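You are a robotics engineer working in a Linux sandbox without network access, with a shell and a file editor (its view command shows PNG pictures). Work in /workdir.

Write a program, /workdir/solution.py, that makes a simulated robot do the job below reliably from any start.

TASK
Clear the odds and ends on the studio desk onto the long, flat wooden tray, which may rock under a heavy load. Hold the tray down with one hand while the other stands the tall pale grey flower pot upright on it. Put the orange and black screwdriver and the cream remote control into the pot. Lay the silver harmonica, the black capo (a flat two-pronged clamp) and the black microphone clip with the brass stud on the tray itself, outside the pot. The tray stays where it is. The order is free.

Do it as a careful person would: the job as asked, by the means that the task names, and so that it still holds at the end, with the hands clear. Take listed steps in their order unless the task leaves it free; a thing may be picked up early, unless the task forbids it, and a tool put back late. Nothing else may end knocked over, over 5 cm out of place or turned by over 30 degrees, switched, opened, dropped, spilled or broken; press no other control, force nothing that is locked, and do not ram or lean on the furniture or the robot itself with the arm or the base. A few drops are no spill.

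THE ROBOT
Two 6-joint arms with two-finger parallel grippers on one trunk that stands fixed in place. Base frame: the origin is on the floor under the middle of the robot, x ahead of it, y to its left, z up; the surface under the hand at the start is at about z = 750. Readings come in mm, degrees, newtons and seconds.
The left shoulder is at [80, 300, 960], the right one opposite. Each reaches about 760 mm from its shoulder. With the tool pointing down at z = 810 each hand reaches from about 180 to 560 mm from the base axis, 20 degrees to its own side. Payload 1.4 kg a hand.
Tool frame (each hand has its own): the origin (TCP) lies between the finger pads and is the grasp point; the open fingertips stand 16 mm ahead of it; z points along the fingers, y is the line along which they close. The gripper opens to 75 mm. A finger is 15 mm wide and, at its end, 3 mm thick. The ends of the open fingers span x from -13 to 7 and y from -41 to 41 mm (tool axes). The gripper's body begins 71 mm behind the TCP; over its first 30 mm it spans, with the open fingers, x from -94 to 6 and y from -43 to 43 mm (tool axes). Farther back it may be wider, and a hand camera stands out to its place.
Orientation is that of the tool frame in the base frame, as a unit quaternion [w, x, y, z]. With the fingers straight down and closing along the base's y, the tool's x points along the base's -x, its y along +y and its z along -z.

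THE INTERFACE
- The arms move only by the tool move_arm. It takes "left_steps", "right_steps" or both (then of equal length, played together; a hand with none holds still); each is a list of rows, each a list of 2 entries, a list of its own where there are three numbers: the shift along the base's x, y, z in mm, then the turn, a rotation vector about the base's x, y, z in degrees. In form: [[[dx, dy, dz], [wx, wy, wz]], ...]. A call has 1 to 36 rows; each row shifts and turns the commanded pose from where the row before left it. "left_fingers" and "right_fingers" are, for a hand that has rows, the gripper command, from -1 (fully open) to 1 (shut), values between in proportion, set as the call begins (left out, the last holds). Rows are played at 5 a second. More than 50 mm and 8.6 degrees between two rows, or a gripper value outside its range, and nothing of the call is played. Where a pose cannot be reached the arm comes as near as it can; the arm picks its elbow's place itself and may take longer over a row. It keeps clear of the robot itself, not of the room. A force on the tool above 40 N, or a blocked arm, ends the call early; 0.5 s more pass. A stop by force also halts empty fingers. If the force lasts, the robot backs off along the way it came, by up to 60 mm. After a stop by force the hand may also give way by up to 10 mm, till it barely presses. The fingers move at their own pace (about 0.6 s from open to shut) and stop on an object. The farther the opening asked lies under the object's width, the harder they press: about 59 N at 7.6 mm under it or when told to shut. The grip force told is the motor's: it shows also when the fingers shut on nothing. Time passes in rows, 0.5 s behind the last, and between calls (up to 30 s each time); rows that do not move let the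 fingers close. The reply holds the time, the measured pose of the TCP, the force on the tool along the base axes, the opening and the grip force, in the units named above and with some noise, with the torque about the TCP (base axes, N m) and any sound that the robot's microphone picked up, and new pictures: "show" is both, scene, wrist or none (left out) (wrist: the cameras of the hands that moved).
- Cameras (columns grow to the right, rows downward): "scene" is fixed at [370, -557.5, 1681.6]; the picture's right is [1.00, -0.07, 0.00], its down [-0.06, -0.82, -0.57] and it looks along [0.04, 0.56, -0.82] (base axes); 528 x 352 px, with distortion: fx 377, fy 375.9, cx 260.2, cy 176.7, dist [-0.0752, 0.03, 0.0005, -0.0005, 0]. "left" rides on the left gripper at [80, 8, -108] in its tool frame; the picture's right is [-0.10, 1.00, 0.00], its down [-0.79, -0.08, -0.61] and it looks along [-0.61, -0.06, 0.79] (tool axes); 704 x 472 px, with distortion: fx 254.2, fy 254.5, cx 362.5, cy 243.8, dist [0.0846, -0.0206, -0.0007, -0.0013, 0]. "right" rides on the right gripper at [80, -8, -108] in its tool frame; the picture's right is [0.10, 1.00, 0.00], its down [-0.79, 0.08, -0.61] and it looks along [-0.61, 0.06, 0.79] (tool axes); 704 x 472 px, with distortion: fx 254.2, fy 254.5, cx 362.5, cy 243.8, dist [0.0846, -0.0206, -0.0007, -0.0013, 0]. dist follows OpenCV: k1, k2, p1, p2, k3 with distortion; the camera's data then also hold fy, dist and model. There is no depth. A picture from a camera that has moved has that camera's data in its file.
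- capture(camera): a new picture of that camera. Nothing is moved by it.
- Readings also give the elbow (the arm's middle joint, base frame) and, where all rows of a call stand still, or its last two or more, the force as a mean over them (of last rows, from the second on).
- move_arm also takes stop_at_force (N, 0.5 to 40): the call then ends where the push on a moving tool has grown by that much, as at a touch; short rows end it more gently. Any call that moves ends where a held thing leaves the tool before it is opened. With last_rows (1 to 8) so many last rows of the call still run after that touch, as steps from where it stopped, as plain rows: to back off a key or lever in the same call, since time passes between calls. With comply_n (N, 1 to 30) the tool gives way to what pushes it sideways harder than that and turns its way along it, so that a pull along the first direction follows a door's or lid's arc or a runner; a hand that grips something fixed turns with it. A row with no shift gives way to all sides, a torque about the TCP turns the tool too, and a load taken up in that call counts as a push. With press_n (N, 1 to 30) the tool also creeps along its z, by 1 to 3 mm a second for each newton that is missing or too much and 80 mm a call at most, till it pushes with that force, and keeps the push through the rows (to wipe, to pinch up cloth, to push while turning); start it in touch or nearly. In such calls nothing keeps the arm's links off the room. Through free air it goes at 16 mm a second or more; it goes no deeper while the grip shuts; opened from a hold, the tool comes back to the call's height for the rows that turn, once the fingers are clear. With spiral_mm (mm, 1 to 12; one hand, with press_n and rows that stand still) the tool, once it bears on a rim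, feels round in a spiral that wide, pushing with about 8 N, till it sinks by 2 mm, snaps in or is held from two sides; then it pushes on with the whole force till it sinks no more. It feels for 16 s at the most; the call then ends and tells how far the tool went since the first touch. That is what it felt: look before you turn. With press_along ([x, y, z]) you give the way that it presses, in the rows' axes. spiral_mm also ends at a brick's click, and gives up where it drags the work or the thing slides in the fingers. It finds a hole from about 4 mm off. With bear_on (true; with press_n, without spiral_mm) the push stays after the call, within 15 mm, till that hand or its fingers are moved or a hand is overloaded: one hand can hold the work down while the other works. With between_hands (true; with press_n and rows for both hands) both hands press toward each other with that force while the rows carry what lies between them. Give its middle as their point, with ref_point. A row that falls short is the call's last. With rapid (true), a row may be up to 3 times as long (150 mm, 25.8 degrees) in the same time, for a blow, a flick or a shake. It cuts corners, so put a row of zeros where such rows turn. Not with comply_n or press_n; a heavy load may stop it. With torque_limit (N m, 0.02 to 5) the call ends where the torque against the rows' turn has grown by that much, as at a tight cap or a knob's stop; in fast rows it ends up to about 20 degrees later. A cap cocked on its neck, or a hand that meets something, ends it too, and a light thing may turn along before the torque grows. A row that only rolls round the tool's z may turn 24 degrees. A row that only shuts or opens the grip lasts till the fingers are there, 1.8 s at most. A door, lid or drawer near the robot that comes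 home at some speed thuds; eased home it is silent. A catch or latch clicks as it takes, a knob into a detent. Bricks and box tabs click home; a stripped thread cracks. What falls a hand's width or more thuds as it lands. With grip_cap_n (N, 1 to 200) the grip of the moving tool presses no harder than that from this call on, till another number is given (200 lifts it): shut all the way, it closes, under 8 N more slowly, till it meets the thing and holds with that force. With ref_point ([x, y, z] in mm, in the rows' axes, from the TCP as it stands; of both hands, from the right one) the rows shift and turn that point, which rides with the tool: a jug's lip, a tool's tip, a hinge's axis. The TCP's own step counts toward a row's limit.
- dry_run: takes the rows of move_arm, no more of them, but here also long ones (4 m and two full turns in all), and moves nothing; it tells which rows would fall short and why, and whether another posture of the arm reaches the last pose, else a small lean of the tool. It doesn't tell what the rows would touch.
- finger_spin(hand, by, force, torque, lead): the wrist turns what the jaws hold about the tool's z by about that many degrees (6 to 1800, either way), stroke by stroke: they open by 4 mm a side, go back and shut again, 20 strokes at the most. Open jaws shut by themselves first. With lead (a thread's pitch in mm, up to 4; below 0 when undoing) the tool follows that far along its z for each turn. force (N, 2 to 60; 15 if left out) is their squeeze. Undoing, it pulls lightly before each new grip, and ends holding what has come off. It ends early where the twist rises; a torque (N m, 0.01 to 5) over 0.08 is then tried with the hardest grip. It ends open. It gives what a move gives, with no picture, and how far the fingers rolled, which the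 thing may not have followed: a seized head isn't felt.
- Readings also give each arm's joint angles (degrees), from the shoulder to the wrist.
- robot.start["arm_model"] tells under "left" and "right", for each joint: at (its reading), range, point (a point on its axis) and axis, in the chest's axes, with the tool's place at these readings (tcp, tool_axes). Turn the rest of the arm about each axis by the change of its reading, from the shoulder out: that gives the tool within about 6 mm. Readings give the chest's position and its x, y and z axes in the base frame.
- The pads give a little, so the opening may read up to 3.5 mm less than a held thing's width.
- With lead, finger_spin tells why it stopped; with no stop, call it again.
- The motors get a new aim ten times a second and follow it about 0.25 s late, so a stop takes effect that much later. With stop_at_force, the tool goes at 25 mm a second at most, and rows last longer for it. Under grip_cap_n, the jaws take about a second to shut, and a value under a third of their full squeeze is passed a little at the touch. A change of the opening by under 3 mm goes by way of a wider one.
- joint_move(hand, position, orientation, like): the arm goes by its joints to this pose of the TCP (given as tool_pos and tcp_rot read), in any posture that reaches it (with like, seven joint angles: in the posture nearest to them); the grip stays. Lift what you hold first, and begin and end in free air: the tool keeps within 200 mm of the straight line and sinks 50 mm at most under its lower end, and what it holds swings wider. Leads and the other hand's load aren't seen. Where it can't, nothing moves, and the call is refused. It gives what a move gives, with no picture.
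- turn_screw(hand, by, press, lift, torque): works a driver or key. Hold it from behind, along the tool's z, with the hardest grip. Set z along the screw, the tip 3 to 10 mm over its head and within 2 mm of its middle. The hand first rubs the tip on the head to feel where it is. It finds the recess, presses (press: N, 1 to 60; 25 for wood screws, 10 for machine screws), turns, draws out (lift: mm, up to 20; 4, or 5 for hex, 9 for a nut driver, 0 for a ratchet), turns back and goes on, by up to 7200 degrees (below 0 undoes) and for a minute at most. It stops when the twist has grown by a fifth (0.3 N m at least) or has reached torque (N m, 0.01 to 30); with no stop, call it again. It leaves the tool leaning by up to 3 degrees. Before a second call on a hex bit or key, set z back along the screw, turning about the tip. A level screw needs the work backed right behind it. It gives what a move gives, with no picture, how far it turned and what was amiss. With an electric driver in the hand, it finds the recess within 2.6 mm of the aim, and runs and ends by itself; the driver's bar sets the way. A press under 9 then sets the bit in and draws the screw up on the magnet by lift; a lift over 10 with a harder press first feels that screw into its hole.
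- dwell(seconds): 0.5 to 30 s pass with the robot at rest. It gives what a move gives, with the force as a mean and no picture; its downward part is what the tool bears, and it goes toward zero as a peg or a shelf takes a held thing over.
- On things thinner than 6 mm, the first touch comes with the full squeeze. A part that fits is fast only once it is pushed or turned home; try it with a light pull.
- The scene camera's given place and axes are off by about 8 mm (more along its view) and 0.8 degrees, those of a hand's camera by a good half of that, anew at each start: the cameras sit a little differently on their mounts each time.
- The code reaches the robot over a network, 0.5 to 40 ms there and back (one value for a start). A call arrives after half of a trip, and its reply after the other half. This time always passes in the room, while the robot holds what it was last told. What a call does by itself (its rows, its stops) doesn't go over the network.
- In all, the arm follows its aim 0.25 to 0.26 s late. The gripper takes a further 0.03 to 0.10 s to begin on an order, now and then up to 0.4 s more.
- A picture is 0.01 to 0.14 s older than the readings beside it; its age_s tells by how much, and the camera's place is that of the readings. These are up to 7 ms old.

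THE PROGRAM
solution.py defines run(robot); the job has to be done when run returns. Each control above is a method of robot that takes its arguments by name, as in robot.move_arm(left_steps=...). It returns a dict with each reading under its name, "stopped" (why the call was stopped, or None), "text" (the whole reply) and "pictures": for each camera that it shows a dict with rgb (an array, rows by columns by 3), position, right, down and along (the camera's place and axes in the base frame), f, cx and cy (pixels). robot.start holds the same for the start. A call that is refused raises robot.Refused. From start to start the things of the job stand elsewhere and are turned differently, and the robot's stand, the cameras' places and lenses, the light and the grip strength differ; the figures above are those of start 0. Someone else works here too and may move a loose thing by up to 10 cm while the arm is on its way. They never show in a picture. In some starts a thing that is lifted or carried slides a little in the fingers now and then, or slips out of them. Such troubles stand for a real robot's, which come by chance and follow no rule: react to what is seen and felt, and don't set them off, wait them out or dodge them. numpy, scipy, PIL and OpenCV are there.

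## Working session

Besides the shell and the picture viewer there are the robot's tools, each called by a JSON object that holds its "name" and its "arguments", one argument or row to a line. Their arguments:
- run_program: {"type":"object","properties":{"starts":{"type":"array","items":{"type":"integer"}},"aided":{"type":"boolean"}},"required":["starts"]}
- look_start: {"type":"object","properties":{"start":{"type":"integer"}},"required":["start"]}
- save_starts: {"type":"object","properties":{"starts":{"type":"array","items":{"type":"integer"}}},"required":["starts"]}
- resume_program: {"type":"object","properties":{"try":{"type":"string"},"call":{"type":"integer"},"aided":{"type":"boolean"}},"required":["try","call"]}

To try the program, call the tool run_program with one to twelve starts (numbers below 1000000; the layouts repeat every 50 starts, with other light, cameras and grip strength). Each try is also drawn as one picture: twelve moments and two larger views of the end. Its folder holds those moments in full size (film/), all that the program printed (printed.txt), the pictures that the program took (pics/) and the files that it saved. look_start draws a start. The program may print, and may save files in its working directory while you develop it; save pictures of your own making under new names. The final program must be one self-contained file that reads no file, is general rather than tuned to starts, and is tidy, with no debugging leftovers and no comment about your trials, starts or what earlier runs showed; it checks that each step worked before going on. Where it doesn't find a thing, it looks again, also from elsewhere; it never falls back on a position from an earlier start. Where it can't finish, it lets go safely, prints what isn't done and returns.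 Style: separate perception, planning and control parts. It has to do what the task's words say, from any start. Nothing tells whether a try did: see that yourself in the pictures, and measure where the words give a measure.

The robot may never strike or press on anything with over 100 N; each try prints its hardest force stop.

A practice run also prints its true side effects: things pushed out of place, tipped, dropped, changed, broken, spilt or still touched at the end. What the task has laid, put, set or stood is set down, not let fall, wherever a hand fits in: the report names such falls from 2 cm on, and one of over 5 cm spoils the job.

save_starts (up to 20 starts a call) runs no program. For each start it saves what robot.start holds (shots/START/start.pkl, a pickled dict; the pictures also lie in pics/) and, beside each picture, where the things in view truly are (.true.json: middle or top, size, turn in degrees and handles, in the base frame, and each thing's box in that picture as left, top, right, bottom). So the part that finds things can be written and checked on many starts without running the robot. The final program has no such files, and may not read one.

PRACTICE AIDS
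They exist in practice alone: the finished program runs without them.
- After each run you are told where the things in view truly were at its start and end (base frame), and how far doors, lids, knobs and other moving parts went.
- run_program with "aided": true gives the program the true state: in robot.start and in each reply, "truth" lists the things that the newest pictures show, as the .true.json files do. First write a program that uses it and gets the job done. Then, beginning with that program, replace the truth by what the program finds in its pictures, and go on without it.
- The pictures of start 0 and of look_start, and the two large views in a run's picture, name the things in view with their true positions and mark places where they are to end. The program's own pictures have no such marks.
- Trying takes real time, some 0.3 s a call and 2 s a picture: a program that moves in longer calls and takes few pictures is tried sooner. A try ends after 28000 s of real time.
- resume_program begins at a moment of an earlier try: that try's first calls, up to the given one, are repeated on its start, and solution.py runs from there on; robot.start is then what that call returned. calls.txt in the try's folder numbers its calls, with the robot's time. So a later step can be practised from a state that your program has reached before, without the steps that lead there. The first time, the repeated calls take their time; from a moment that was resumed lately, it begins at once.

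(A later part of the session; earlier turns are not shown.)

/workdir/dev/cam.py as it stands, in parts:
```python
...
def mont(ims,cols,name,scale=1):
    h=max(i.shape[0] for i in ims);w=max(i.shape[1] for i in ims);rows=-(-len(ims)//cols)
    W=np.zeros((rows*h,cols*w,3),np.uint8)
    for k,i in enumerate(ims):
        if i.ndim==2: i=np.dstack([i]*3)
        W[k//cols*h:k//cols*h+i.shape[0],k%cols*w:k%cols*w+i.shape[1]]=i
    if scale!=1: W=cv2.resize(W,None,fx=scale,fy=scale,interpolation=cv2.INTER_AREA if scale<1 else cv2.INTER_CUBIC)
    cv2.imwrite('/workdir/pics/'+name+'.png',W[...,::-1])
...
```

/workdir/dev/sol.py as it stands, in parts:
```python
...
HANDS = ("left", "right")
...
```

```bash
cd /workdir; cat src/b_calib.py; cat dev/lib.py; cat dev/common.txt; cat tab.py; cat solution.py | tail -80
```

```text
# =============================================================================
# Calibration: where the cameras and the fingers truly are
# =============================================================================

# Outline of a finger as its camera sees it (tool axes, y counted from the pad),
# from the outer root over the tip down the back edge; then the carriage's edge.
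FINGER_OUTLINE = np.array([[10.8, 20.8, -58.9], [8.1, 23.3, -54.3], [6.9, 7.1, -12.1], [6.9, 2.3, 14.9],
                           [5.3, 0.2, 16.3], [-6.4, -0.3, 14.1], [-39.5, 1.2, -24.2],
                           [9.3, -12.8, -64.8], [9.3, -31.5, -64.7]])
FINGER_EDGES = [(0, 1, 4), (1, 2, 12), (2, 3, 6), (3, 4, 2), (4, 5, 4), (5, 6, 12)]
CARRIAGE_EDGE = (7, 8, 6)
MOUNT_SPREAD = np.array([4, 4, 4, 0.3, 0.3, 0.3])


def nominal_mount(hand):
    """The camera's pose in the tool frame as built."""
    s = SIDE[hand]
    axes = [[-0.0976 * s, 0.9952, 0], [-0.7872, -0.0772 * s, -0.6118], [-0.6089, -0.0597 * s, 0.7910]]
    return Pose([79.8, 7.7 * s, -108], turn(turn_vector(np.transpose(axes))))


def nudged(pose, change):
    return Pose(pose.p + change[:3], turn(change[3:]) @ pose.R)


def outline_pixels(view, camera, points, tangents):
    """Pixels of outline points and the picture normals there."""
    pixels = view.project(points, camera)
    along = unit(view.project(points + 0.01 * tangents, camera) - pixels)
    return pixels, np.stack([along[..., 1], -along[..., 0]], -1)


def finger_outline(view):
    points, tangents = [], []
    for side in (-1, 1):
        for a, b, count in FINGER_EDGES + [CARRIAGE_EDGE] * (side == SIDE[view.hand]):
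            run = FINGER_OUTLINE[b] - FINGER_OUTLINE[a]
            shares = (np.arange(count)[:, None] + 0.5) / count * 0.8 + 0.1
            points.append((FINGER_OUTLINE[a] + shares * run + [0, view.opening / 2, 0]) * [1, side, 1])
            tangents.append(np.tile(-side * run * [1, side, 1], (count, 1)))
    return np.vstack(points), np.vstack(tangents)


def fit_mount(views):
    """The camera's pose on the hand, from the outline of the dark open fingers in its pictures."""
    view, nominal = views[0], nominal_mount(views[0].hand)
    light = np.mean([np.sqrt(v.rgb.max(2).astype(np.float32)) for v in views], 0)
    points, tangents = finger_outline(view)
    shifts = lattice(*[np.arange(-14, 14.1, 1)] * 3)
    pixels, normals = outline_pixels(view, nominal, points - shifts[:, None], tangents)
    contrast = sample(light, pixels + 2.5 * normals) - sample(light, pixels - 2.5 * normals)
    change = np.r_[shifts[np.clip(contrast, -1, 2).mean(1).argmax()], 0, 0, 0]
    offsets = np.arange(-4, 4.1, 0.2)
    for _ in range(3):
        pixels, normals = outline_pixels(view, nudged(nominal, change), points, tangents)
        across = pixels[:, None] + offsets[:, None] * normals[:, None]
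        rise = sample(light, across + normals[:, None]) ** 2 - sample(light, across - normals[:, None]) ** 2
        edge = across[np.arange(len(points)), rise.argmax(1)]

        def misfit(x):
            off = ((view.project(points, nudged(nominal, x)) - edge) * normals).sum(1)
            return np.r_[off[rise.max(1) > 6] / 0.7, x / MOUNT_SPREAD]

        change = least_squares(misfit, change, loss="soft_l1").x
    return nudged(nominal, change)


def uncovered_pixels(view, mount):
    """Mask of the picture without the fingers and the gripper's body."""
    covered = np.zeros(view.rgb.shape[:2], np.uint8)
    finger = np.vstack([FINGER_OUTLINE[:7], [[-75, 1, -66], [-40, 23, -72], [9, 23, -68]]])
    body = lattice([-90, 10], [-43, -20, 0, 20, 43], [-64, -80, -105])
    outlines = [view.project((finger + [0, view.opening / 2, 0]) * [1, side, 1], mount) for side in (-1, 1)]
    corners = view.project(body, mount)
    corners = corners[corners[:, 0] > -900]
    corners = np.vstack([corners, corners + [0, 300]])
    outlines.append(cv2.convexHull(corners.astype(np.float32)))
    for outline in outlines:
        cv2.fillPoly(covered, [np.rint(outline).astype(np.int32)], 1)
    covered[:3] = 1
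    return 1 - cv2.dilate(covered, np.ones((7, 7), np.uint8)).astype(np.float32)


class ArmModel:
    """Turns an arm's readings into true poses: joint offsets, sag under its own weight, camera mount."""

    # Spread of the unknowns: six joint offsets, four compliances (degrees per N m), the mount.
    SPREAD = np.array([1, 1, 1, 2.5, 2.5, 2.5, 0.06, 0.1, 0.4, 0.4, 0.5, 0.5, 0.5, 0.2, 0.2, 0.2])
    PLAY = np.array([0.12, 0.12, 0.12, 0.2, 0.2, 0.2])

    def __init__(self, start, hand):
        self.chain = Chain(start, hand)
        self.finger_mount = nominal_mount(hand)
        self.errors = np.zeros(len(self.SPREAD))

    @property
    def mount(self):
        return nudged(self.finger_mount, self.errors[10:])

    def bending(self, angles):
        """Matrix from the offsets and compliances to the error of each joint."""
        p, R, points, axes = (part[0] for part in self.chain.forward(angles))
        centres = np.array([points[0], points[1:3].mean(0), points[2:4].mean(0), points[4], points[5],
                            p + R @ [-44, 0, -90]])
        weights = -np.outer([0, 14, 10, 4.5, 4, 5], UP) / 1000
        torques = [axes[j] @ np.cross(centres[j:] - points[j], weights[j:]).sum(0) for j in range(6)]
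        return np.hstack([np.eye(6), np.diag(torques)[:, 1:5]])

    def true_pose(self, reading, angles, play=0.0):
        true_angles = angles + self.bending(angles) @ self.errors[:10] + play
        return self.chain.pose(true_angles) @ self.chain.pose(angles).inverse() @ reading

    def readings_for(self, poses):
        """What the motors read when the tool truly is at each of these poses."""
        angles, _ = self.chain.solve(np.array([t.p for t in poses]), np.array([t.R for t in poses]), 0)
        return [self.chain.pose(q - self.bending(q) @ self.errors[:10]) @ self.chain.pose(q).inverse() @ t
                for q, t in zip(angles, poses)]

    def camera_slopes(self, view):
        """How the camera's place and turn (radians) change with the errors and with the joints' play."""
        _, R, points, axes = (part[0] for part in self.chain.forward(view.angles))
        joints = np.radians(np.vstack([np.cross(axes, view.camera.p - points).T, axes.T]))
        mount = np.block([[R, np.zeros((3, 3))], [np.zeros((3, 3)), np.radians(R)]])
        return np.hstack([joints @ self.bending(view.angles), mount]), joints


def desk_features(view):
    """SIFT features of the picture as seen from straight above: pixels and descriptors."""
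    height = view.camera.p[2] - DESK_Z
    reach = 1.9 * height
    grid = Grid(np.maximum(view.camera.p[:2] - reach, (150, -750)),
                np.minimum(view.camera.p[:2] + reach, (880, 750)), np.clip(height / 380, 0.5, 0.9))
    pixels = view.project(grid.points(DESK_Z + 15)).astype(np.float32)
    grey = sample(cv2.cvtColor(view.rgb, cv2.COLOR_RGB2GRAY), pixels)
    mask = cv2.erode((sample(view.clear, pixels) > 0.99).astype(np.uint8), np.ones((13, 13), np.uint8))
    sift = cv2.SIFT_create(nfeatures=2500, contrastThreshold=0.015, edgeThreshold=6)
    spots = {k.pt: cv2.KeyPoint(*k.pt, k.size, 0, k.response, k.octave)
             for k in sift.detect(grey, mask) if k.size * grid.cell < 14}
    spots, descriptors = sift.compute(grey, list(spots.values()))
    if not spots:
        return np.zeros((0, 2)), np.zeros((0, 128), np.float32)
    return (sample(pixels, np.array([k.pt for k in spots])),
            np.sqrt(descriptors / np.maximum(descriptors.sum(1, keepdims=True), 1)))


def match_features(a, b):
    """Index pairs of the features that two views share."""
    (pixels_a, marks_a), (pixels_b, marks_b) = a.features, b.features
    if min(len(pixels_a), len(pixels_b)) < 10:
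        return np.zeros((0, 2), int)
    unlike = np.sqrt(np.maximum(2 - 2 * marks_a @ marks_b.T, 0))
    at_a, at_b = a.on_level(pixels_a, DESK_Z + 15), b.on_level(pixels_b, DESK_Z + 15)
    unlike[np.hypot(at_a[:, :1] - at_b[:, 0], at_a[:, 1:2] - at_b[:, 1]) > 80] = 0.8
    best = unlike.argmin(1)
    first, second = np.partition(unlike, 1, axis=1)[:, :2].T
    good = np.flatnonzero((first < 0.75 * second) & (first < 0.42)
                          & (unlike.argmin(0)[best] == np.arange(len(best))))
    return np.c_[good, best[good]]


class Calibration:
    """Finds both arms' errors by a bundle adjustment over the survey pictures."""

    def __init__(self, start):
        self.arms = {hand: ArmModel(start, hand) for hand in HANDS}

    def place(self, view, play=0.0):
        arm = self.arms[view.hand]
        view.camera = arm.true_pose(view.reading, view.angles, play) @ arm.mount

    def view(self, reply, hand):
        view = View(reply, hand)
        self.place(view)
        view.clear = uncovered_pixels(view, self.arms[hand].mount)
        return view

    def fit(self, views):
        """Returns the number of sightings that agree with the result, for the worse hand."""
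        for hand, arm in self.arms.items():
            arm.finger_mount = fit_mount([v for v in views if v.hand == hand])
        for view in views:
            self.place(view)
            view.clear = uncovered_pixels(view, self.arms[view.hand].mount)
        for _ in range(2):
            for view in views:
                view.features = desk_features(view)
            agreeing = self.adjust(views, *self.tracks(views))
        return min(sum(n for n, v in zip(agreeing, views) if v.hand == hand) for hand in HANDS)

    @staticmethod
    def tracks(views):
        """Features seen in three views or more: view, point, pixel of each sighting."""
        first = np.cumsum([0] + [len(v.features[0]) for v in views])
        links = np.vstack([match_features(views[i], views[j]) + [first[i], first[j]]
                           for i, j in itertools.combinations(range(len(views)), 2)])
        _, track = connected_components(coo_matrix((np.ones(len(links)), links.T), (first[-1],) * 2), False)
        seen_in = np.repeat(np.arange(len(views)), np.diff(first))
        counts = coo_matrix((np.ones(len(track)), (track, seen_in))).toarray()
        keep = ((counts.sum(1) >= 3) & (counts.max(1) == 1))[track]
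        pixels = np.vstack([v.features[0] for v in views])
        return seen_in[keep], np.unique(track[keep], return_inverse=True)[1], pixels[keep]

    def adjust(self, views, seen_in, track, pixels):
        """Gauss-Newton over the arms' errors, each view's joint play and the features' places."""
        count, size = len(views), len(ArmModel.SPREAD)
        bearings, points = np.zeros((len(track), 3)), np.zeros((track.max() + 1, 3))
        for i in np.unique(seen_in):
            bearings[seen_in == i] = views[i].bearings(pixels[seen_in == i])
            points[track[seen_in == i]] = views[i].on_level(pixels[seen_in == i], DESK_Z + 15)
        x = np.concatenate([self.arms[hand].errors for hand in HANDS] + [np.zeros(6 * count)])
        prior = np.r_[ArmModel.SPREAD, ArmModel.SPREAD, np.tile(ArmModel.PLAY, count)] ** -2.0
        for tolerance in np.maximum(12 * 0.7 ** np.arange(22), 0.6):
            slopes = np.zeros((count, 6, len(x)))
            for i, view in enumerate(views):
                own = slice(size * HANDS.index(view.hand), size * (HANDS.index(view.hand) + 1))
                play = slice(2 * size + 6 * i, 2 * size + 6 * i + 6)
                self.arms[view.hand].errors = x[own]
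                self.place(view, x[play])
                slopes[i, :, own], slopes[i, :, play] = self.arms[view.hand].camera_slopes(view)
            rays = np.einsum("nij,nj->ni", np.array([v.camera.R for v in views])[seen_in], bearings)
            offsets = points[track] - np.array([v.camera.p for v in views])[seen_in]
            toward, distance = unit(offsets), np.linalg.norm(offsets, axis=1)
            miss = 300 * np.linalg.norm(toward - rays, axis=1)
            weight = (300 / 0.7 / np.sqrt(1 + (miss / tolerance) ** 2))[:, None, None]
            by_point = weight * (np.eye(3) - toward[:, :, None] * toward[:, None]) / distance[:, None, None]
            by_camera = np.concatenate([-by_point, weight * np.cross(np.eye(3), rays[:, None])], 2)
            terms = np.concatenate([by_camera, by_point, weight * (toward - rays)[..., None]], 2)
            products = np.zeros((count, len(points), 10, 10))
            products[seen_in, track] = terms.transpose(0, 2, 1) @ terms
            per_view, per_point = products.sum(1), products.sum(0)
            spread = np.linalg.inv(per_point[:, 6:9, 6:9] + 1e-3 * np.eye(3))
            coupling = np.einsum("vcx,vpck->xpk", slopes, products[:, :, :6, 6:9], optimize=True)
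            carried = np.einsum("xpk,pkl->xpl", coupling, spread).reshape(len(x), -1)
            normal = (np.einsum("vcx,vcd,vdy->xy", slopes, per_view[:, :6, :6], slopes, optimize=True)
                      - carried @ coupling.reshape(len(x), -1).T + np.diag(prior))
            slope = (np.einsum("vcx,vc->x", slopes, per_view[:, :6, 9])
                     - carried @ per_point[:, 6:9, 9].ravel() + prior * x)
            step = -np.linalg.solve(normal, slope)
            x = x + step
            points -= np.einsum("pkl,pl->pk", spread, per_point[:, 6:9, 9] + np.tensordot(step, coupling, 1))
        self.dbg = (x, points, np.bincount(track, miss < 1), np.linalg.inv(normal), miss)  #DBG
        return np.bincount(seen_in[miss < 1], minlength=count)

import glob,pickle,sys,time
import numpy as np, cv2
np.set_printoptions(precision=2,suppress=True,linewidth=200)
sys.path.insert(0,'/workdir'); sys.path.insert(0,'/workdir/dev')
src=''.join(open(f).read() for f in sorted(glob.glob('/workdir/src/*.py')))
import os
if not os.path.exists('/workdir/dev/sol.py') or open('/workdir/dev/sol.py').read()!=src: open('/workdir/dev/sol.py','w').write(src)
from sol import *
import sol
from cam import mont
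def drawbox(im,v,t,col=(0,255,0)):
    P0=flat_pose(*t['centre'],t['yaw']);h=np.array(t['size'])/2
    for ax in range(3):
        for a in (-1,1):
            for b in (-1,1):
                P=np.zeros((40,3));P[:,ax]=np.linspace(-1,1,40);P[:,(ax+1)%3]=a;P[:,(ax+2)%3]=b
                uv=v.project(P0.apply(P*h)); uv=uv[uv[:,0]>-900]
                if len(uv)>1: cv2.polylines(im,[np.int32(uv*16)],False,col,1,cv2.LINE_AA,4)
import numpy as np, pickle, time
from scipy.spatial.transform import Rotation as Ro
np.set_printoptions(precision=1,suppress=True,linewidth=200)
DOWN=np.diag([-1.,1,-1])
def rv(*a): return Ro.from_rotvec(np.radians(a)).as_matrix()
def ori(yaw=0,tx=0,ty=0): return rv(tx,ty,0)@rv(0,0,yaw)@DOWN
class X:
    def __init__(s,robot):
        s.r=robot; s.last=robot.start; s.log=[('start',robot.start)]
        s.cmd={h:s.pose(h) for h in ['left','right']}
    def pose(s,h): return np.array(s.last[h+'_tool_pos']),Ro.from_quat(s.last[h+'_tcp_rot'],scalar_first=True).as_matrix()
    def go(s,h,p=None,R=None,step=30,hold=2,tag='',**kw):
        p0,R0=s.cmd[h]; p=p0 if p is None else np.array(p,float); R=R0 if R is None else R
        w=np.degrees(Ro.from_matrix(R@R0.T).as_rotvec()); d=p-p0
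        n=int(max(1,np.ceil(np.linalg.norm(d)/step),np.ceil(np.linalg.norm(w)/7)))
        rows=[[list(d/n),list(w/n)]]*n+[[[0,0,0],[0,0,0]]]*hold
        if 'f' in kw: kw[h+'_fingers']=kw.pop('f')
        s.last=s.r.move_arm(**{h+'_steps':rows},**kw); s.cmd[h]=(p,R)
        s.rep(h,tag); return s.last
    def rep(s,h,tag=''):
        p,R=s.cmd[h]; pm,Rm=s.pose(h); L=s.last
        print(len(s.log),tag,h,'t',L['time_s'],'cmd',p,'err',pm-p,np.degrees(Ro.from_matrix(Rm@R.T).as_rotvec()),'F',L[h+'_ft_force'],L[h+'_wrist_torque'],'w',L[h+'_width'],L[h+'_grasp_force'],'q',L[h+'_joint angles'],L['stopped'])
        s.log.append((tag,L))
    def save(s):
        out=[]
        for t,L in s.log:
            out.append((t,L))
        pickle.dump(out,open('log.pkl','wb'))
import json,glob,sys,pickle
names=['keyboard tray','flower pot','cross screwdriver','remote control','harmonica','capo','microphone clip']
ss=sorted(int(p.split('/')[1]) for p in glob.glob('shots/*'))
def truth(s):
    T={}
    for c in ['scene','left','right']:
        for t in json.load(open(f'shots/{s}/pics/000_{c}.true.json'))['things']: T[t['name']]=t
    return T
if __name__=='__main__':
  for n in names:
    print(n)
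    for s in ss:
        t=truth(s).get(n)
        print('  ',s,t and (t['centre'],t['size'],t['yaw'],t['tilt'],t['foot_top_z'],t.get('handles')))
  print(set(k for s in ss for k in truth(s)))
  for s in ss:
    d=pickle.load(open(f'shots/{s}/start.pkl','rb'))
    print(s,d['pictures']['scene']['position'],d['pictures']['scene']['along'],d['pictures']['scene']['f'],d['pictures']['left']['f'],d['left_tool_pos'],d['right_tool_pos'],d['chest position'])
import numpy as np, pickle, time
from scipy.spatial.transform import Rotation as Ro
np.set_printoptions(precision=1,suppress=True,linewidth=200)
DOWN=np.diag([-1.,1,-1])
def rv(*a): return Ro.from_rotvec(np.radians(a)).as_matrix()
def ori(yaw=0,tx=0,ty=0): return rv(tx,ty,0)@rv(0,0,yaw)@DOWN
class X:
    def __init__(s,robot):
        s.r=robot; s.last=robot.start; s.log=[('start',robot.start)]
        s.cmd={h:s.pose(h) for h in ['left','right']}
    def pose(s,h): return np.array(s.last[h+'_tool_pos']),Ro.from_quat(s.last[h+'_tcp_rot'],scalar_first=True).as_matrix()
    def go(s,h,p=None,R=None,step=30,hold=2,tag='',**kw):
        p0,R0=s.cmd[h]; p=p0 if p is None else np.array(p,float); R=R0 if R is None else R
        w=np.degrees(Ro.from_matrix(R@R0.T).as_rotvec()); d=p-p0
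        n=int(max(1,np.ceil(np.linalg.norm(d)/step),np.ceil(np.linalg.norm(w)/7)))
        rows=[[list(d/n),list(w/n)]]*n+[[[0,0,0],[0,0,0]]]*hold
        if 'f' in kw: kw[h+'_fingers']=kw.pop('f')
        s.last=s.r.move_arm(**{h+'_steps':rows},**kw); s.cmd[h]=(p,R)
        s.rep(h,tag); return s.last
    def rep(s,h,tag=''):
        p,R=s.cmd[h]; pm,Rm=s.pose(h); L=s.last
        print(len(s.log),tag,h,'t',L['time_s'],'cmd',p,'err',pm-p,np.degrees(Ro.from_matrix(Rm@R.T).as_rotvec()),'F',L[h+'_ft_force'],L[h+'_wrist_torque'],'w',L[h+'_width'],L[h+'_grasp_force'],'q',L[h+'_joint angles'],L['stopped'])
        s.log.append((tag,L))
    def save(s):
        out=[]
        for t,L in s.log:
            out.append((t,L))
        pickle.dump(out,open('log.pkl','wb'))
def both(x,tl,tr,tag='',**kw):
    D={};n=1
    for h,(p,R) in (('left',tl),('right',tr)):
        p0,R0=x.cmd[h];p=np.array(p,float);D[h]=(p-p0,np.degrees(Ro.from_matrix(R@R0.T).as_rotvec()));x.cmd[h]=(p,R)
        n=int(max(n,np.ceil(np.linalg.norm(D[h][0])/30),np.ceil(np.linalg.norm(D[h][1])/7)))
    x.last=x.r.move_arm(**{h+'_steps':[[list(d/n),list(w/n)]]*n+[[[0,0,0],[0,0,0]]]*2 for h,(d,w) in D.items()},**kw)
    x.rep('left',tag); x.log.pop(); x.rep('right',tag)
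S=[((370,310,975),(0,0,0)),((440,330,985),(-50,-10,-10)),((530,280,990),(0,0,-25)),((520,130,990),(-25,-10,-25)),((470,140,990),(45,0,-15)),((390,130,985),(0,0,-8))]
def run(robot):
    x=X(robot);T={t['name']:t for t in robot.start['truth']}
    try:
        for i in range(6):
            p,a=S[i];q,b=S[(0,5,4,3,2,1)[i]]
            both(x,(p,ori(*a)),((q[0],-q[1],q[2]),ori(-b[0],-b[1],b[2])),'survey',show='wrist')
        c=np.array(T['keyboard tray']['centre'])
        x.go('right',(380,-330,930),ori())
        r=np.array(T['remote control']['centre'])
        x.go('right',r+[0,-20,65],ori(90,15,0),show='wrist',tag='remote')
        x.go('right',r+[0,-40,90],ori(-80,30,0),show='wrist',tag='remote')
        x.go('right',(380,-300,900),ori())
        x.go('right',(min(c[0]-30,440),c[1]-170,830),ori(0,0,-15),show='wrist',tag='fing')
        for f in (-.4,.2,1): x.go('right',f=f,hold=4,show='wrist',tag='fing')
        x.go('right',(380,-330,930),ori(),f=-1)
        for n,o,d in [('capo',ori(-10,-20,-35),(-30,40,60)),('cross screwdriver',ori(80,-20,-20),(-20,60,65)),('microphone clip',ori(0,0,-25),(-20,0,65)),('harmonica',ori(-80,0,0),(0,0,60))]:
            x.go('left',np.array(T[n]['centre'])+d,o,show='wrist',tag=n)
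        x.go('left',(min(c[0],450),c[1]+170,830),ori(0,0,-10),show='wrist',tag='fing')
        for f in (-.4,.2,1): x.go('left',f=f,hold=4,show='wrist',tag='fing')
        p=x.cmd['left'][0]
        x.go('left',p-[0,0,35])
        x.go('left',p-[0,0,75],step=2,stop_at_force=6,tag='touch');print(x.last['text'])
        x.go('left',tag='still')
        x.go('left',p,tag='up')
        x.go('left',(380,330,930),ori(),f=-1,show='scene')
    finally: x.save()
```

View /workdir/start0/pics/000_scene.png

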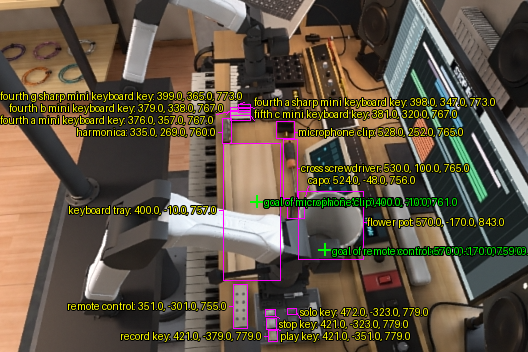

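```bash
cd /workdir; ls pics | head -50; ls runs/004_start4 runs/004_start4/pics | head -80; cat shots/0/pics/000_scene.true.json | head -c 5000
```

```text
a.png
b.png
m1.png
m2.png
m3.png
runs/004_start4:
cal.pkl
calls.txt
film
film.png
log.pkl
pics
printed.txt
solution.py

runs/004_start4/pics:
000_left.json
000_left.png
000_right.json
000_right.png
000_scene.json
000_scene.png
001_left.json
001_left.png
001_right.json
001_right.png
002_left.json
002_left.png
002_right.json
002_right.png
003_left.json
003_left.png
003_right.json
003_right.png
005_left.json
005_left.png
005_right.json
005_right.png
006_left.json
006_left.png
006_right.json
006_right.png
008_left.json
008_left.png
008_right.json
008_right.png
011_right.json
011_right.png
012_right.json
012_right.png
015_right.json
015_right.png
017_right.json
017_right.png
018_right.json
018_right.png
019_right.json
019_right.png
022_left.json
022_left.png
024_left.json
024_left.png
025_left.json
025_left.png
027_left.json
027_left.png
028_left.json
028_left.png
030_left.json
030_left.png
031_left.json
031_left.png
032_left.json
032_left.png
039_scene.json
039_scene.png
{"time_s": 0.0, "things": [{"name": "capo", "centre": [524.0, -48.0, 756.0], "size": [73.0, 52.0, 12.0], "yaw": -90.0, "tilt": 0, "foot_top_z": [750.0, 762.0], "box": [287, 200, 304, 218]}, {"name": "keyboard tray", "centre": [400.0, -10.0, 757.0], "size": [440.0, 150.0, 14.0], "yaw": -90.0, "tilt": 0, "foot_top_z": [750.0, 764.0], "box": [223, 143, 280, 280]}, {"name": "flower pot", "centre": [570.0, -170.0, 843.0], "size": [148.0, 144.0, 185.0], "yaw": -90.0, "tilt": 0, "foot_top_z": [750.0, 935.0], "box": [298, 191, 363, 259]}, {"name": "cross screwdriver", "centre": [530.0, 100.0, 765.0], "size": [204.0, 34.0, 31.0], "yaw": -90.0, "tilt": 0, "foot_top_z":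 [750.0, 781.0], "handles": [[530.0, 156.0, 765.0]], "box": [283, 139, 297, 198]}, {"name": "remote control", "centre": [351.0, -301.0, 755.0], "size": [34.0, 110.0, 11.0], "yaw": -3.0, "tilt": 0, "foot_top_z": [750.0, 761.0], "box": [233, 284, 247, 328]}, {"name": "harmonica", "centre": [335.0, 269.0, 760.0], "size": [102.0, 28.0, 21.0], "yaw": -90.0, "tilt": 0, "foot_top_z": [750.0, 771.0], "box": [222, 118, 231, 143]}, {"name": "microphone clip", "centre": [528.0, 252.0, 765.0], "size": [52.0, 55.0, 30.0], "yaw": -96.0, "tilt": 0, "foot_top_z": [750.0, 780.0], "box": [276, 121, 294, 138]}, {"name": "stop key", "centre": [421.0, -323.0, 779.0], "handles": [[421.0, -323.0, 781.0]], "moves": "slides", "axis": [0.0, 0.0, -1.0], "now": -0.0, "shut_open": [0.0, 3.0], "box": [265, 309, 275, 316]}, {"name": "play key", "centre": [421.0, -351.0, 779.0], "handles": [[421.0, -351.0, 781.0]], "moves": "slides", "axis": [0.0, 0.0, -1.0], "now": -0.0, "shut_open": [0.0, 3.0], "box": [266, 318, 276, 329]}, {"name": "fifth c mini keyboard key", "centre": [381.0, 320.0, 767.0], "handles": [[362.0, 321.0, 769.0]], "moves": "turns", "axis": [-0.03, -1.0, 0.0], "pivot": [438.0, 318.0, 761.0], "now": -0.0, "shut_open": [0.0, 3.0], "box": [230, 115, 250, 120]}, {"name": "fourth a sharp mini keyboard key", "centre": [398.0, 347.0, 773.0], "handles": [[382.0, 347.0, 778.0]], "moves": "turns", "axis": [-0.03, -1.0, 0.0], "pivot": [439.0, 345.0, 761.0], "now": -0.0, "shut_open": [0.0, 3.0], "box": [238, 107, 250, 112]}, {"name": "fourth b mini keyboard key", "centre": [379.0, 338.0, 767.0], "handles": [[363.0, 339.0, 769.0]], "moves": "turns", "axis": [-0.03, -1.0, 0.0], "pivot": [438.0, 336.0, 761.0], "now": -0.0, "shut_open": [0.0, 3.0], "box": [230, 110, 250, 115]}, {"name": "fourth g sharp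 mini keyboard key", "centre": [399.0, 365.0, 773.0], "handles": [[383.0, 365.0, 778.0]], "moves": "turns", "axis": [-0.03, -1.0, 0.0], "pivot": [439.0, 363.0, 761.0], "now": -0.0, "shut_open": [0.0, 3.0], "box": [238, 104, 250, 108]}, {"name": "solo key", "centre": [472.0, -323.0, 779.0], "handles": [[472.0, -323.0, 781.0]], "moves": "slides", "axis": [0.0, 0.0, -1.0], "now": -0.0, "shut_open": [0.0, 3.0], "box": [287, 308, 296, 314]}, {"name": "fourth a mini keyboard key", "centre": [376.0, 357.0, 767.0], "handles": [[364.0, 357.0, 769.0]], "moves": "turns", "axis": [-0.03, -1.0, 0.0], "pivot": [439.0, 354.0, 761.0], "now": -0.0, "shut_open": [0.0, 3.0], "box": [230, 107, 238, 111]}, {"name": "record key", "centre": [421.0, -379.0, 779.0], "handles": [[421.0, -379.0, 781.0]], "moves": "slides", "axis": [0.0, 0.0, -1.0], "now": -0.0, "shut_open": [0.0, 3.0], "box": [268, 330, 277, 341]}]}
```

```bash
cd /workdir; cat dev/cam.py; cat > dev/w1.py <<'E'
from lib import *
L=pickle.load(open('/workdir/runs/004_start8/log.pkl','rb'))
ims=[]
for i in (1,3,4,5,6):
    for h in HANDS: ims.append(np.array(L[i][1]['pictures'][h]['rgb'],np.uint8))
for i in (16,18): ims.append(np.array(L[i][1]['pictures']['left']['rgb'],np.uint8))
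mont(ims,3,'a',0.9)
E
cd dev; python w1.py
```

```text
import numpy as np, cv2, pickle
from scipy.spatial.transform import Rotation as Ro
np.set_printoptions(precision=2,suppress=True,linewidth=200)
class Cam:
    def __init__(s,p):
        s.rgb=np.asarray(p['rgb']); s.pos=np.array(p['position'],float)
        s.R=Ro.from_matrix(np.array([p['right'],p['down'],p['along']]).T).as_matrix()
        s.K=np.array([[p['f'],0,p['cx']],[0,p['fy'],p['cy']],[0,0,1.]]); s.d=np.array(p['dist'],float)
    def proj(s,P):
        q=(np.asarray(P,float)-s.pos)@s.R; z=np.maximum(q[...,2],1e-3); x=q[...,0]/z;y=q[...,1]/z
        r2=x*x+y*y;k1,k2,p1,p2,k3=s.d; bad=(r2>3.2)|(q[...,2]<1); r2=np.minimum(r2,3.2);g=1+k1*r2+k2*r2*r2
        u=(x*g+2*p1*x*y+p2*(r2+2*x*x))*s.K[0,0]+s.K[0,2]; v=(y*g+p1*(r2+2*y*y)+2*p2*x*y)*s.K[1,1]+s.K[1,2]
        uv=np.stack([u,v],-1); uv[bad]=-999; return uv
    def ray(s,uv):
        n=cv2.undistortPointsIter(np.asarray(uv,float).reshape(-1,1,2),s.K,s.d,None,None,(3,40,1e-6)).reshape(-1,2)
        r=np.c_[n,np.ones(len(n))]@s.R.T; return r/np.linalg.norm(r,axis=1)[:,None]
    def plane(s,uv,z):
        r=s.ray(uv); return s.pos+r*((z-s.pos[2])/r[:,2])[:,None]
    def ortho(s,x0,x1,y0,y1,z,res=1.):
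        X,Y=np.meshgrid(np.arange(x0,x1,res),np.arange(y0,y1,res),indexing='ij')
        uv=s.proj(np.stack([X,Y,np.full(X.shape,z)],-1)).astype(np.float32)
        return cv2.remap(s.rgb,uv[...,0],uv[...,1],cv2.INTER_LINEAR)
def mont(ims,cols,name,scale=1):
    h=max(i.shape[0] for i in ims);w=max(i.shape[1] for i in ims);rows=-(-len(ims)//cols)
    W=np.zeros((rows*h,cols*w,3),np.uint8)
    for k,i in enumerate(ims):
        if i.ndim==2: i=np.dstack([i]*3)
        W[k//cols*h:k//cols*h+i.shape[0],k%cols*w:k%cols*w+i.shape[1]]=i
    if scale!=1: W=cv2.resize(W,None,fx=scale,fy=scale,interpolation=cv2.INTER_AREA if scale<1 else cv2.INTER_CUBIC)
    cv2.imwrite('/workdir/pics/'+name+'.png',W[...,::-1])
def box(im,c,t,col=(0,255,0)):
    R=Ro.from_euler('z',t['yaw'],degrees=True).as_matrix(); h=np.array(t['size'])/2
    for ax in range(3):
        for a in (-1,1):
            for b in (-1,1):
                P=np.zeros((40,3));P[:,ax]=np.linspace(-1,1,40);P[:,(ax+1)%3]=a;P[:,(ax+2)%3]=b
                uv=c.proj((P*h)@R.T+t['centre']); uv=uv[uv[:,0]>-900]
                if len(uv)>1: cv2.polylines(im,[np.int32(uv*16)],False,col,1,cv2.LINE_AA,4)
```

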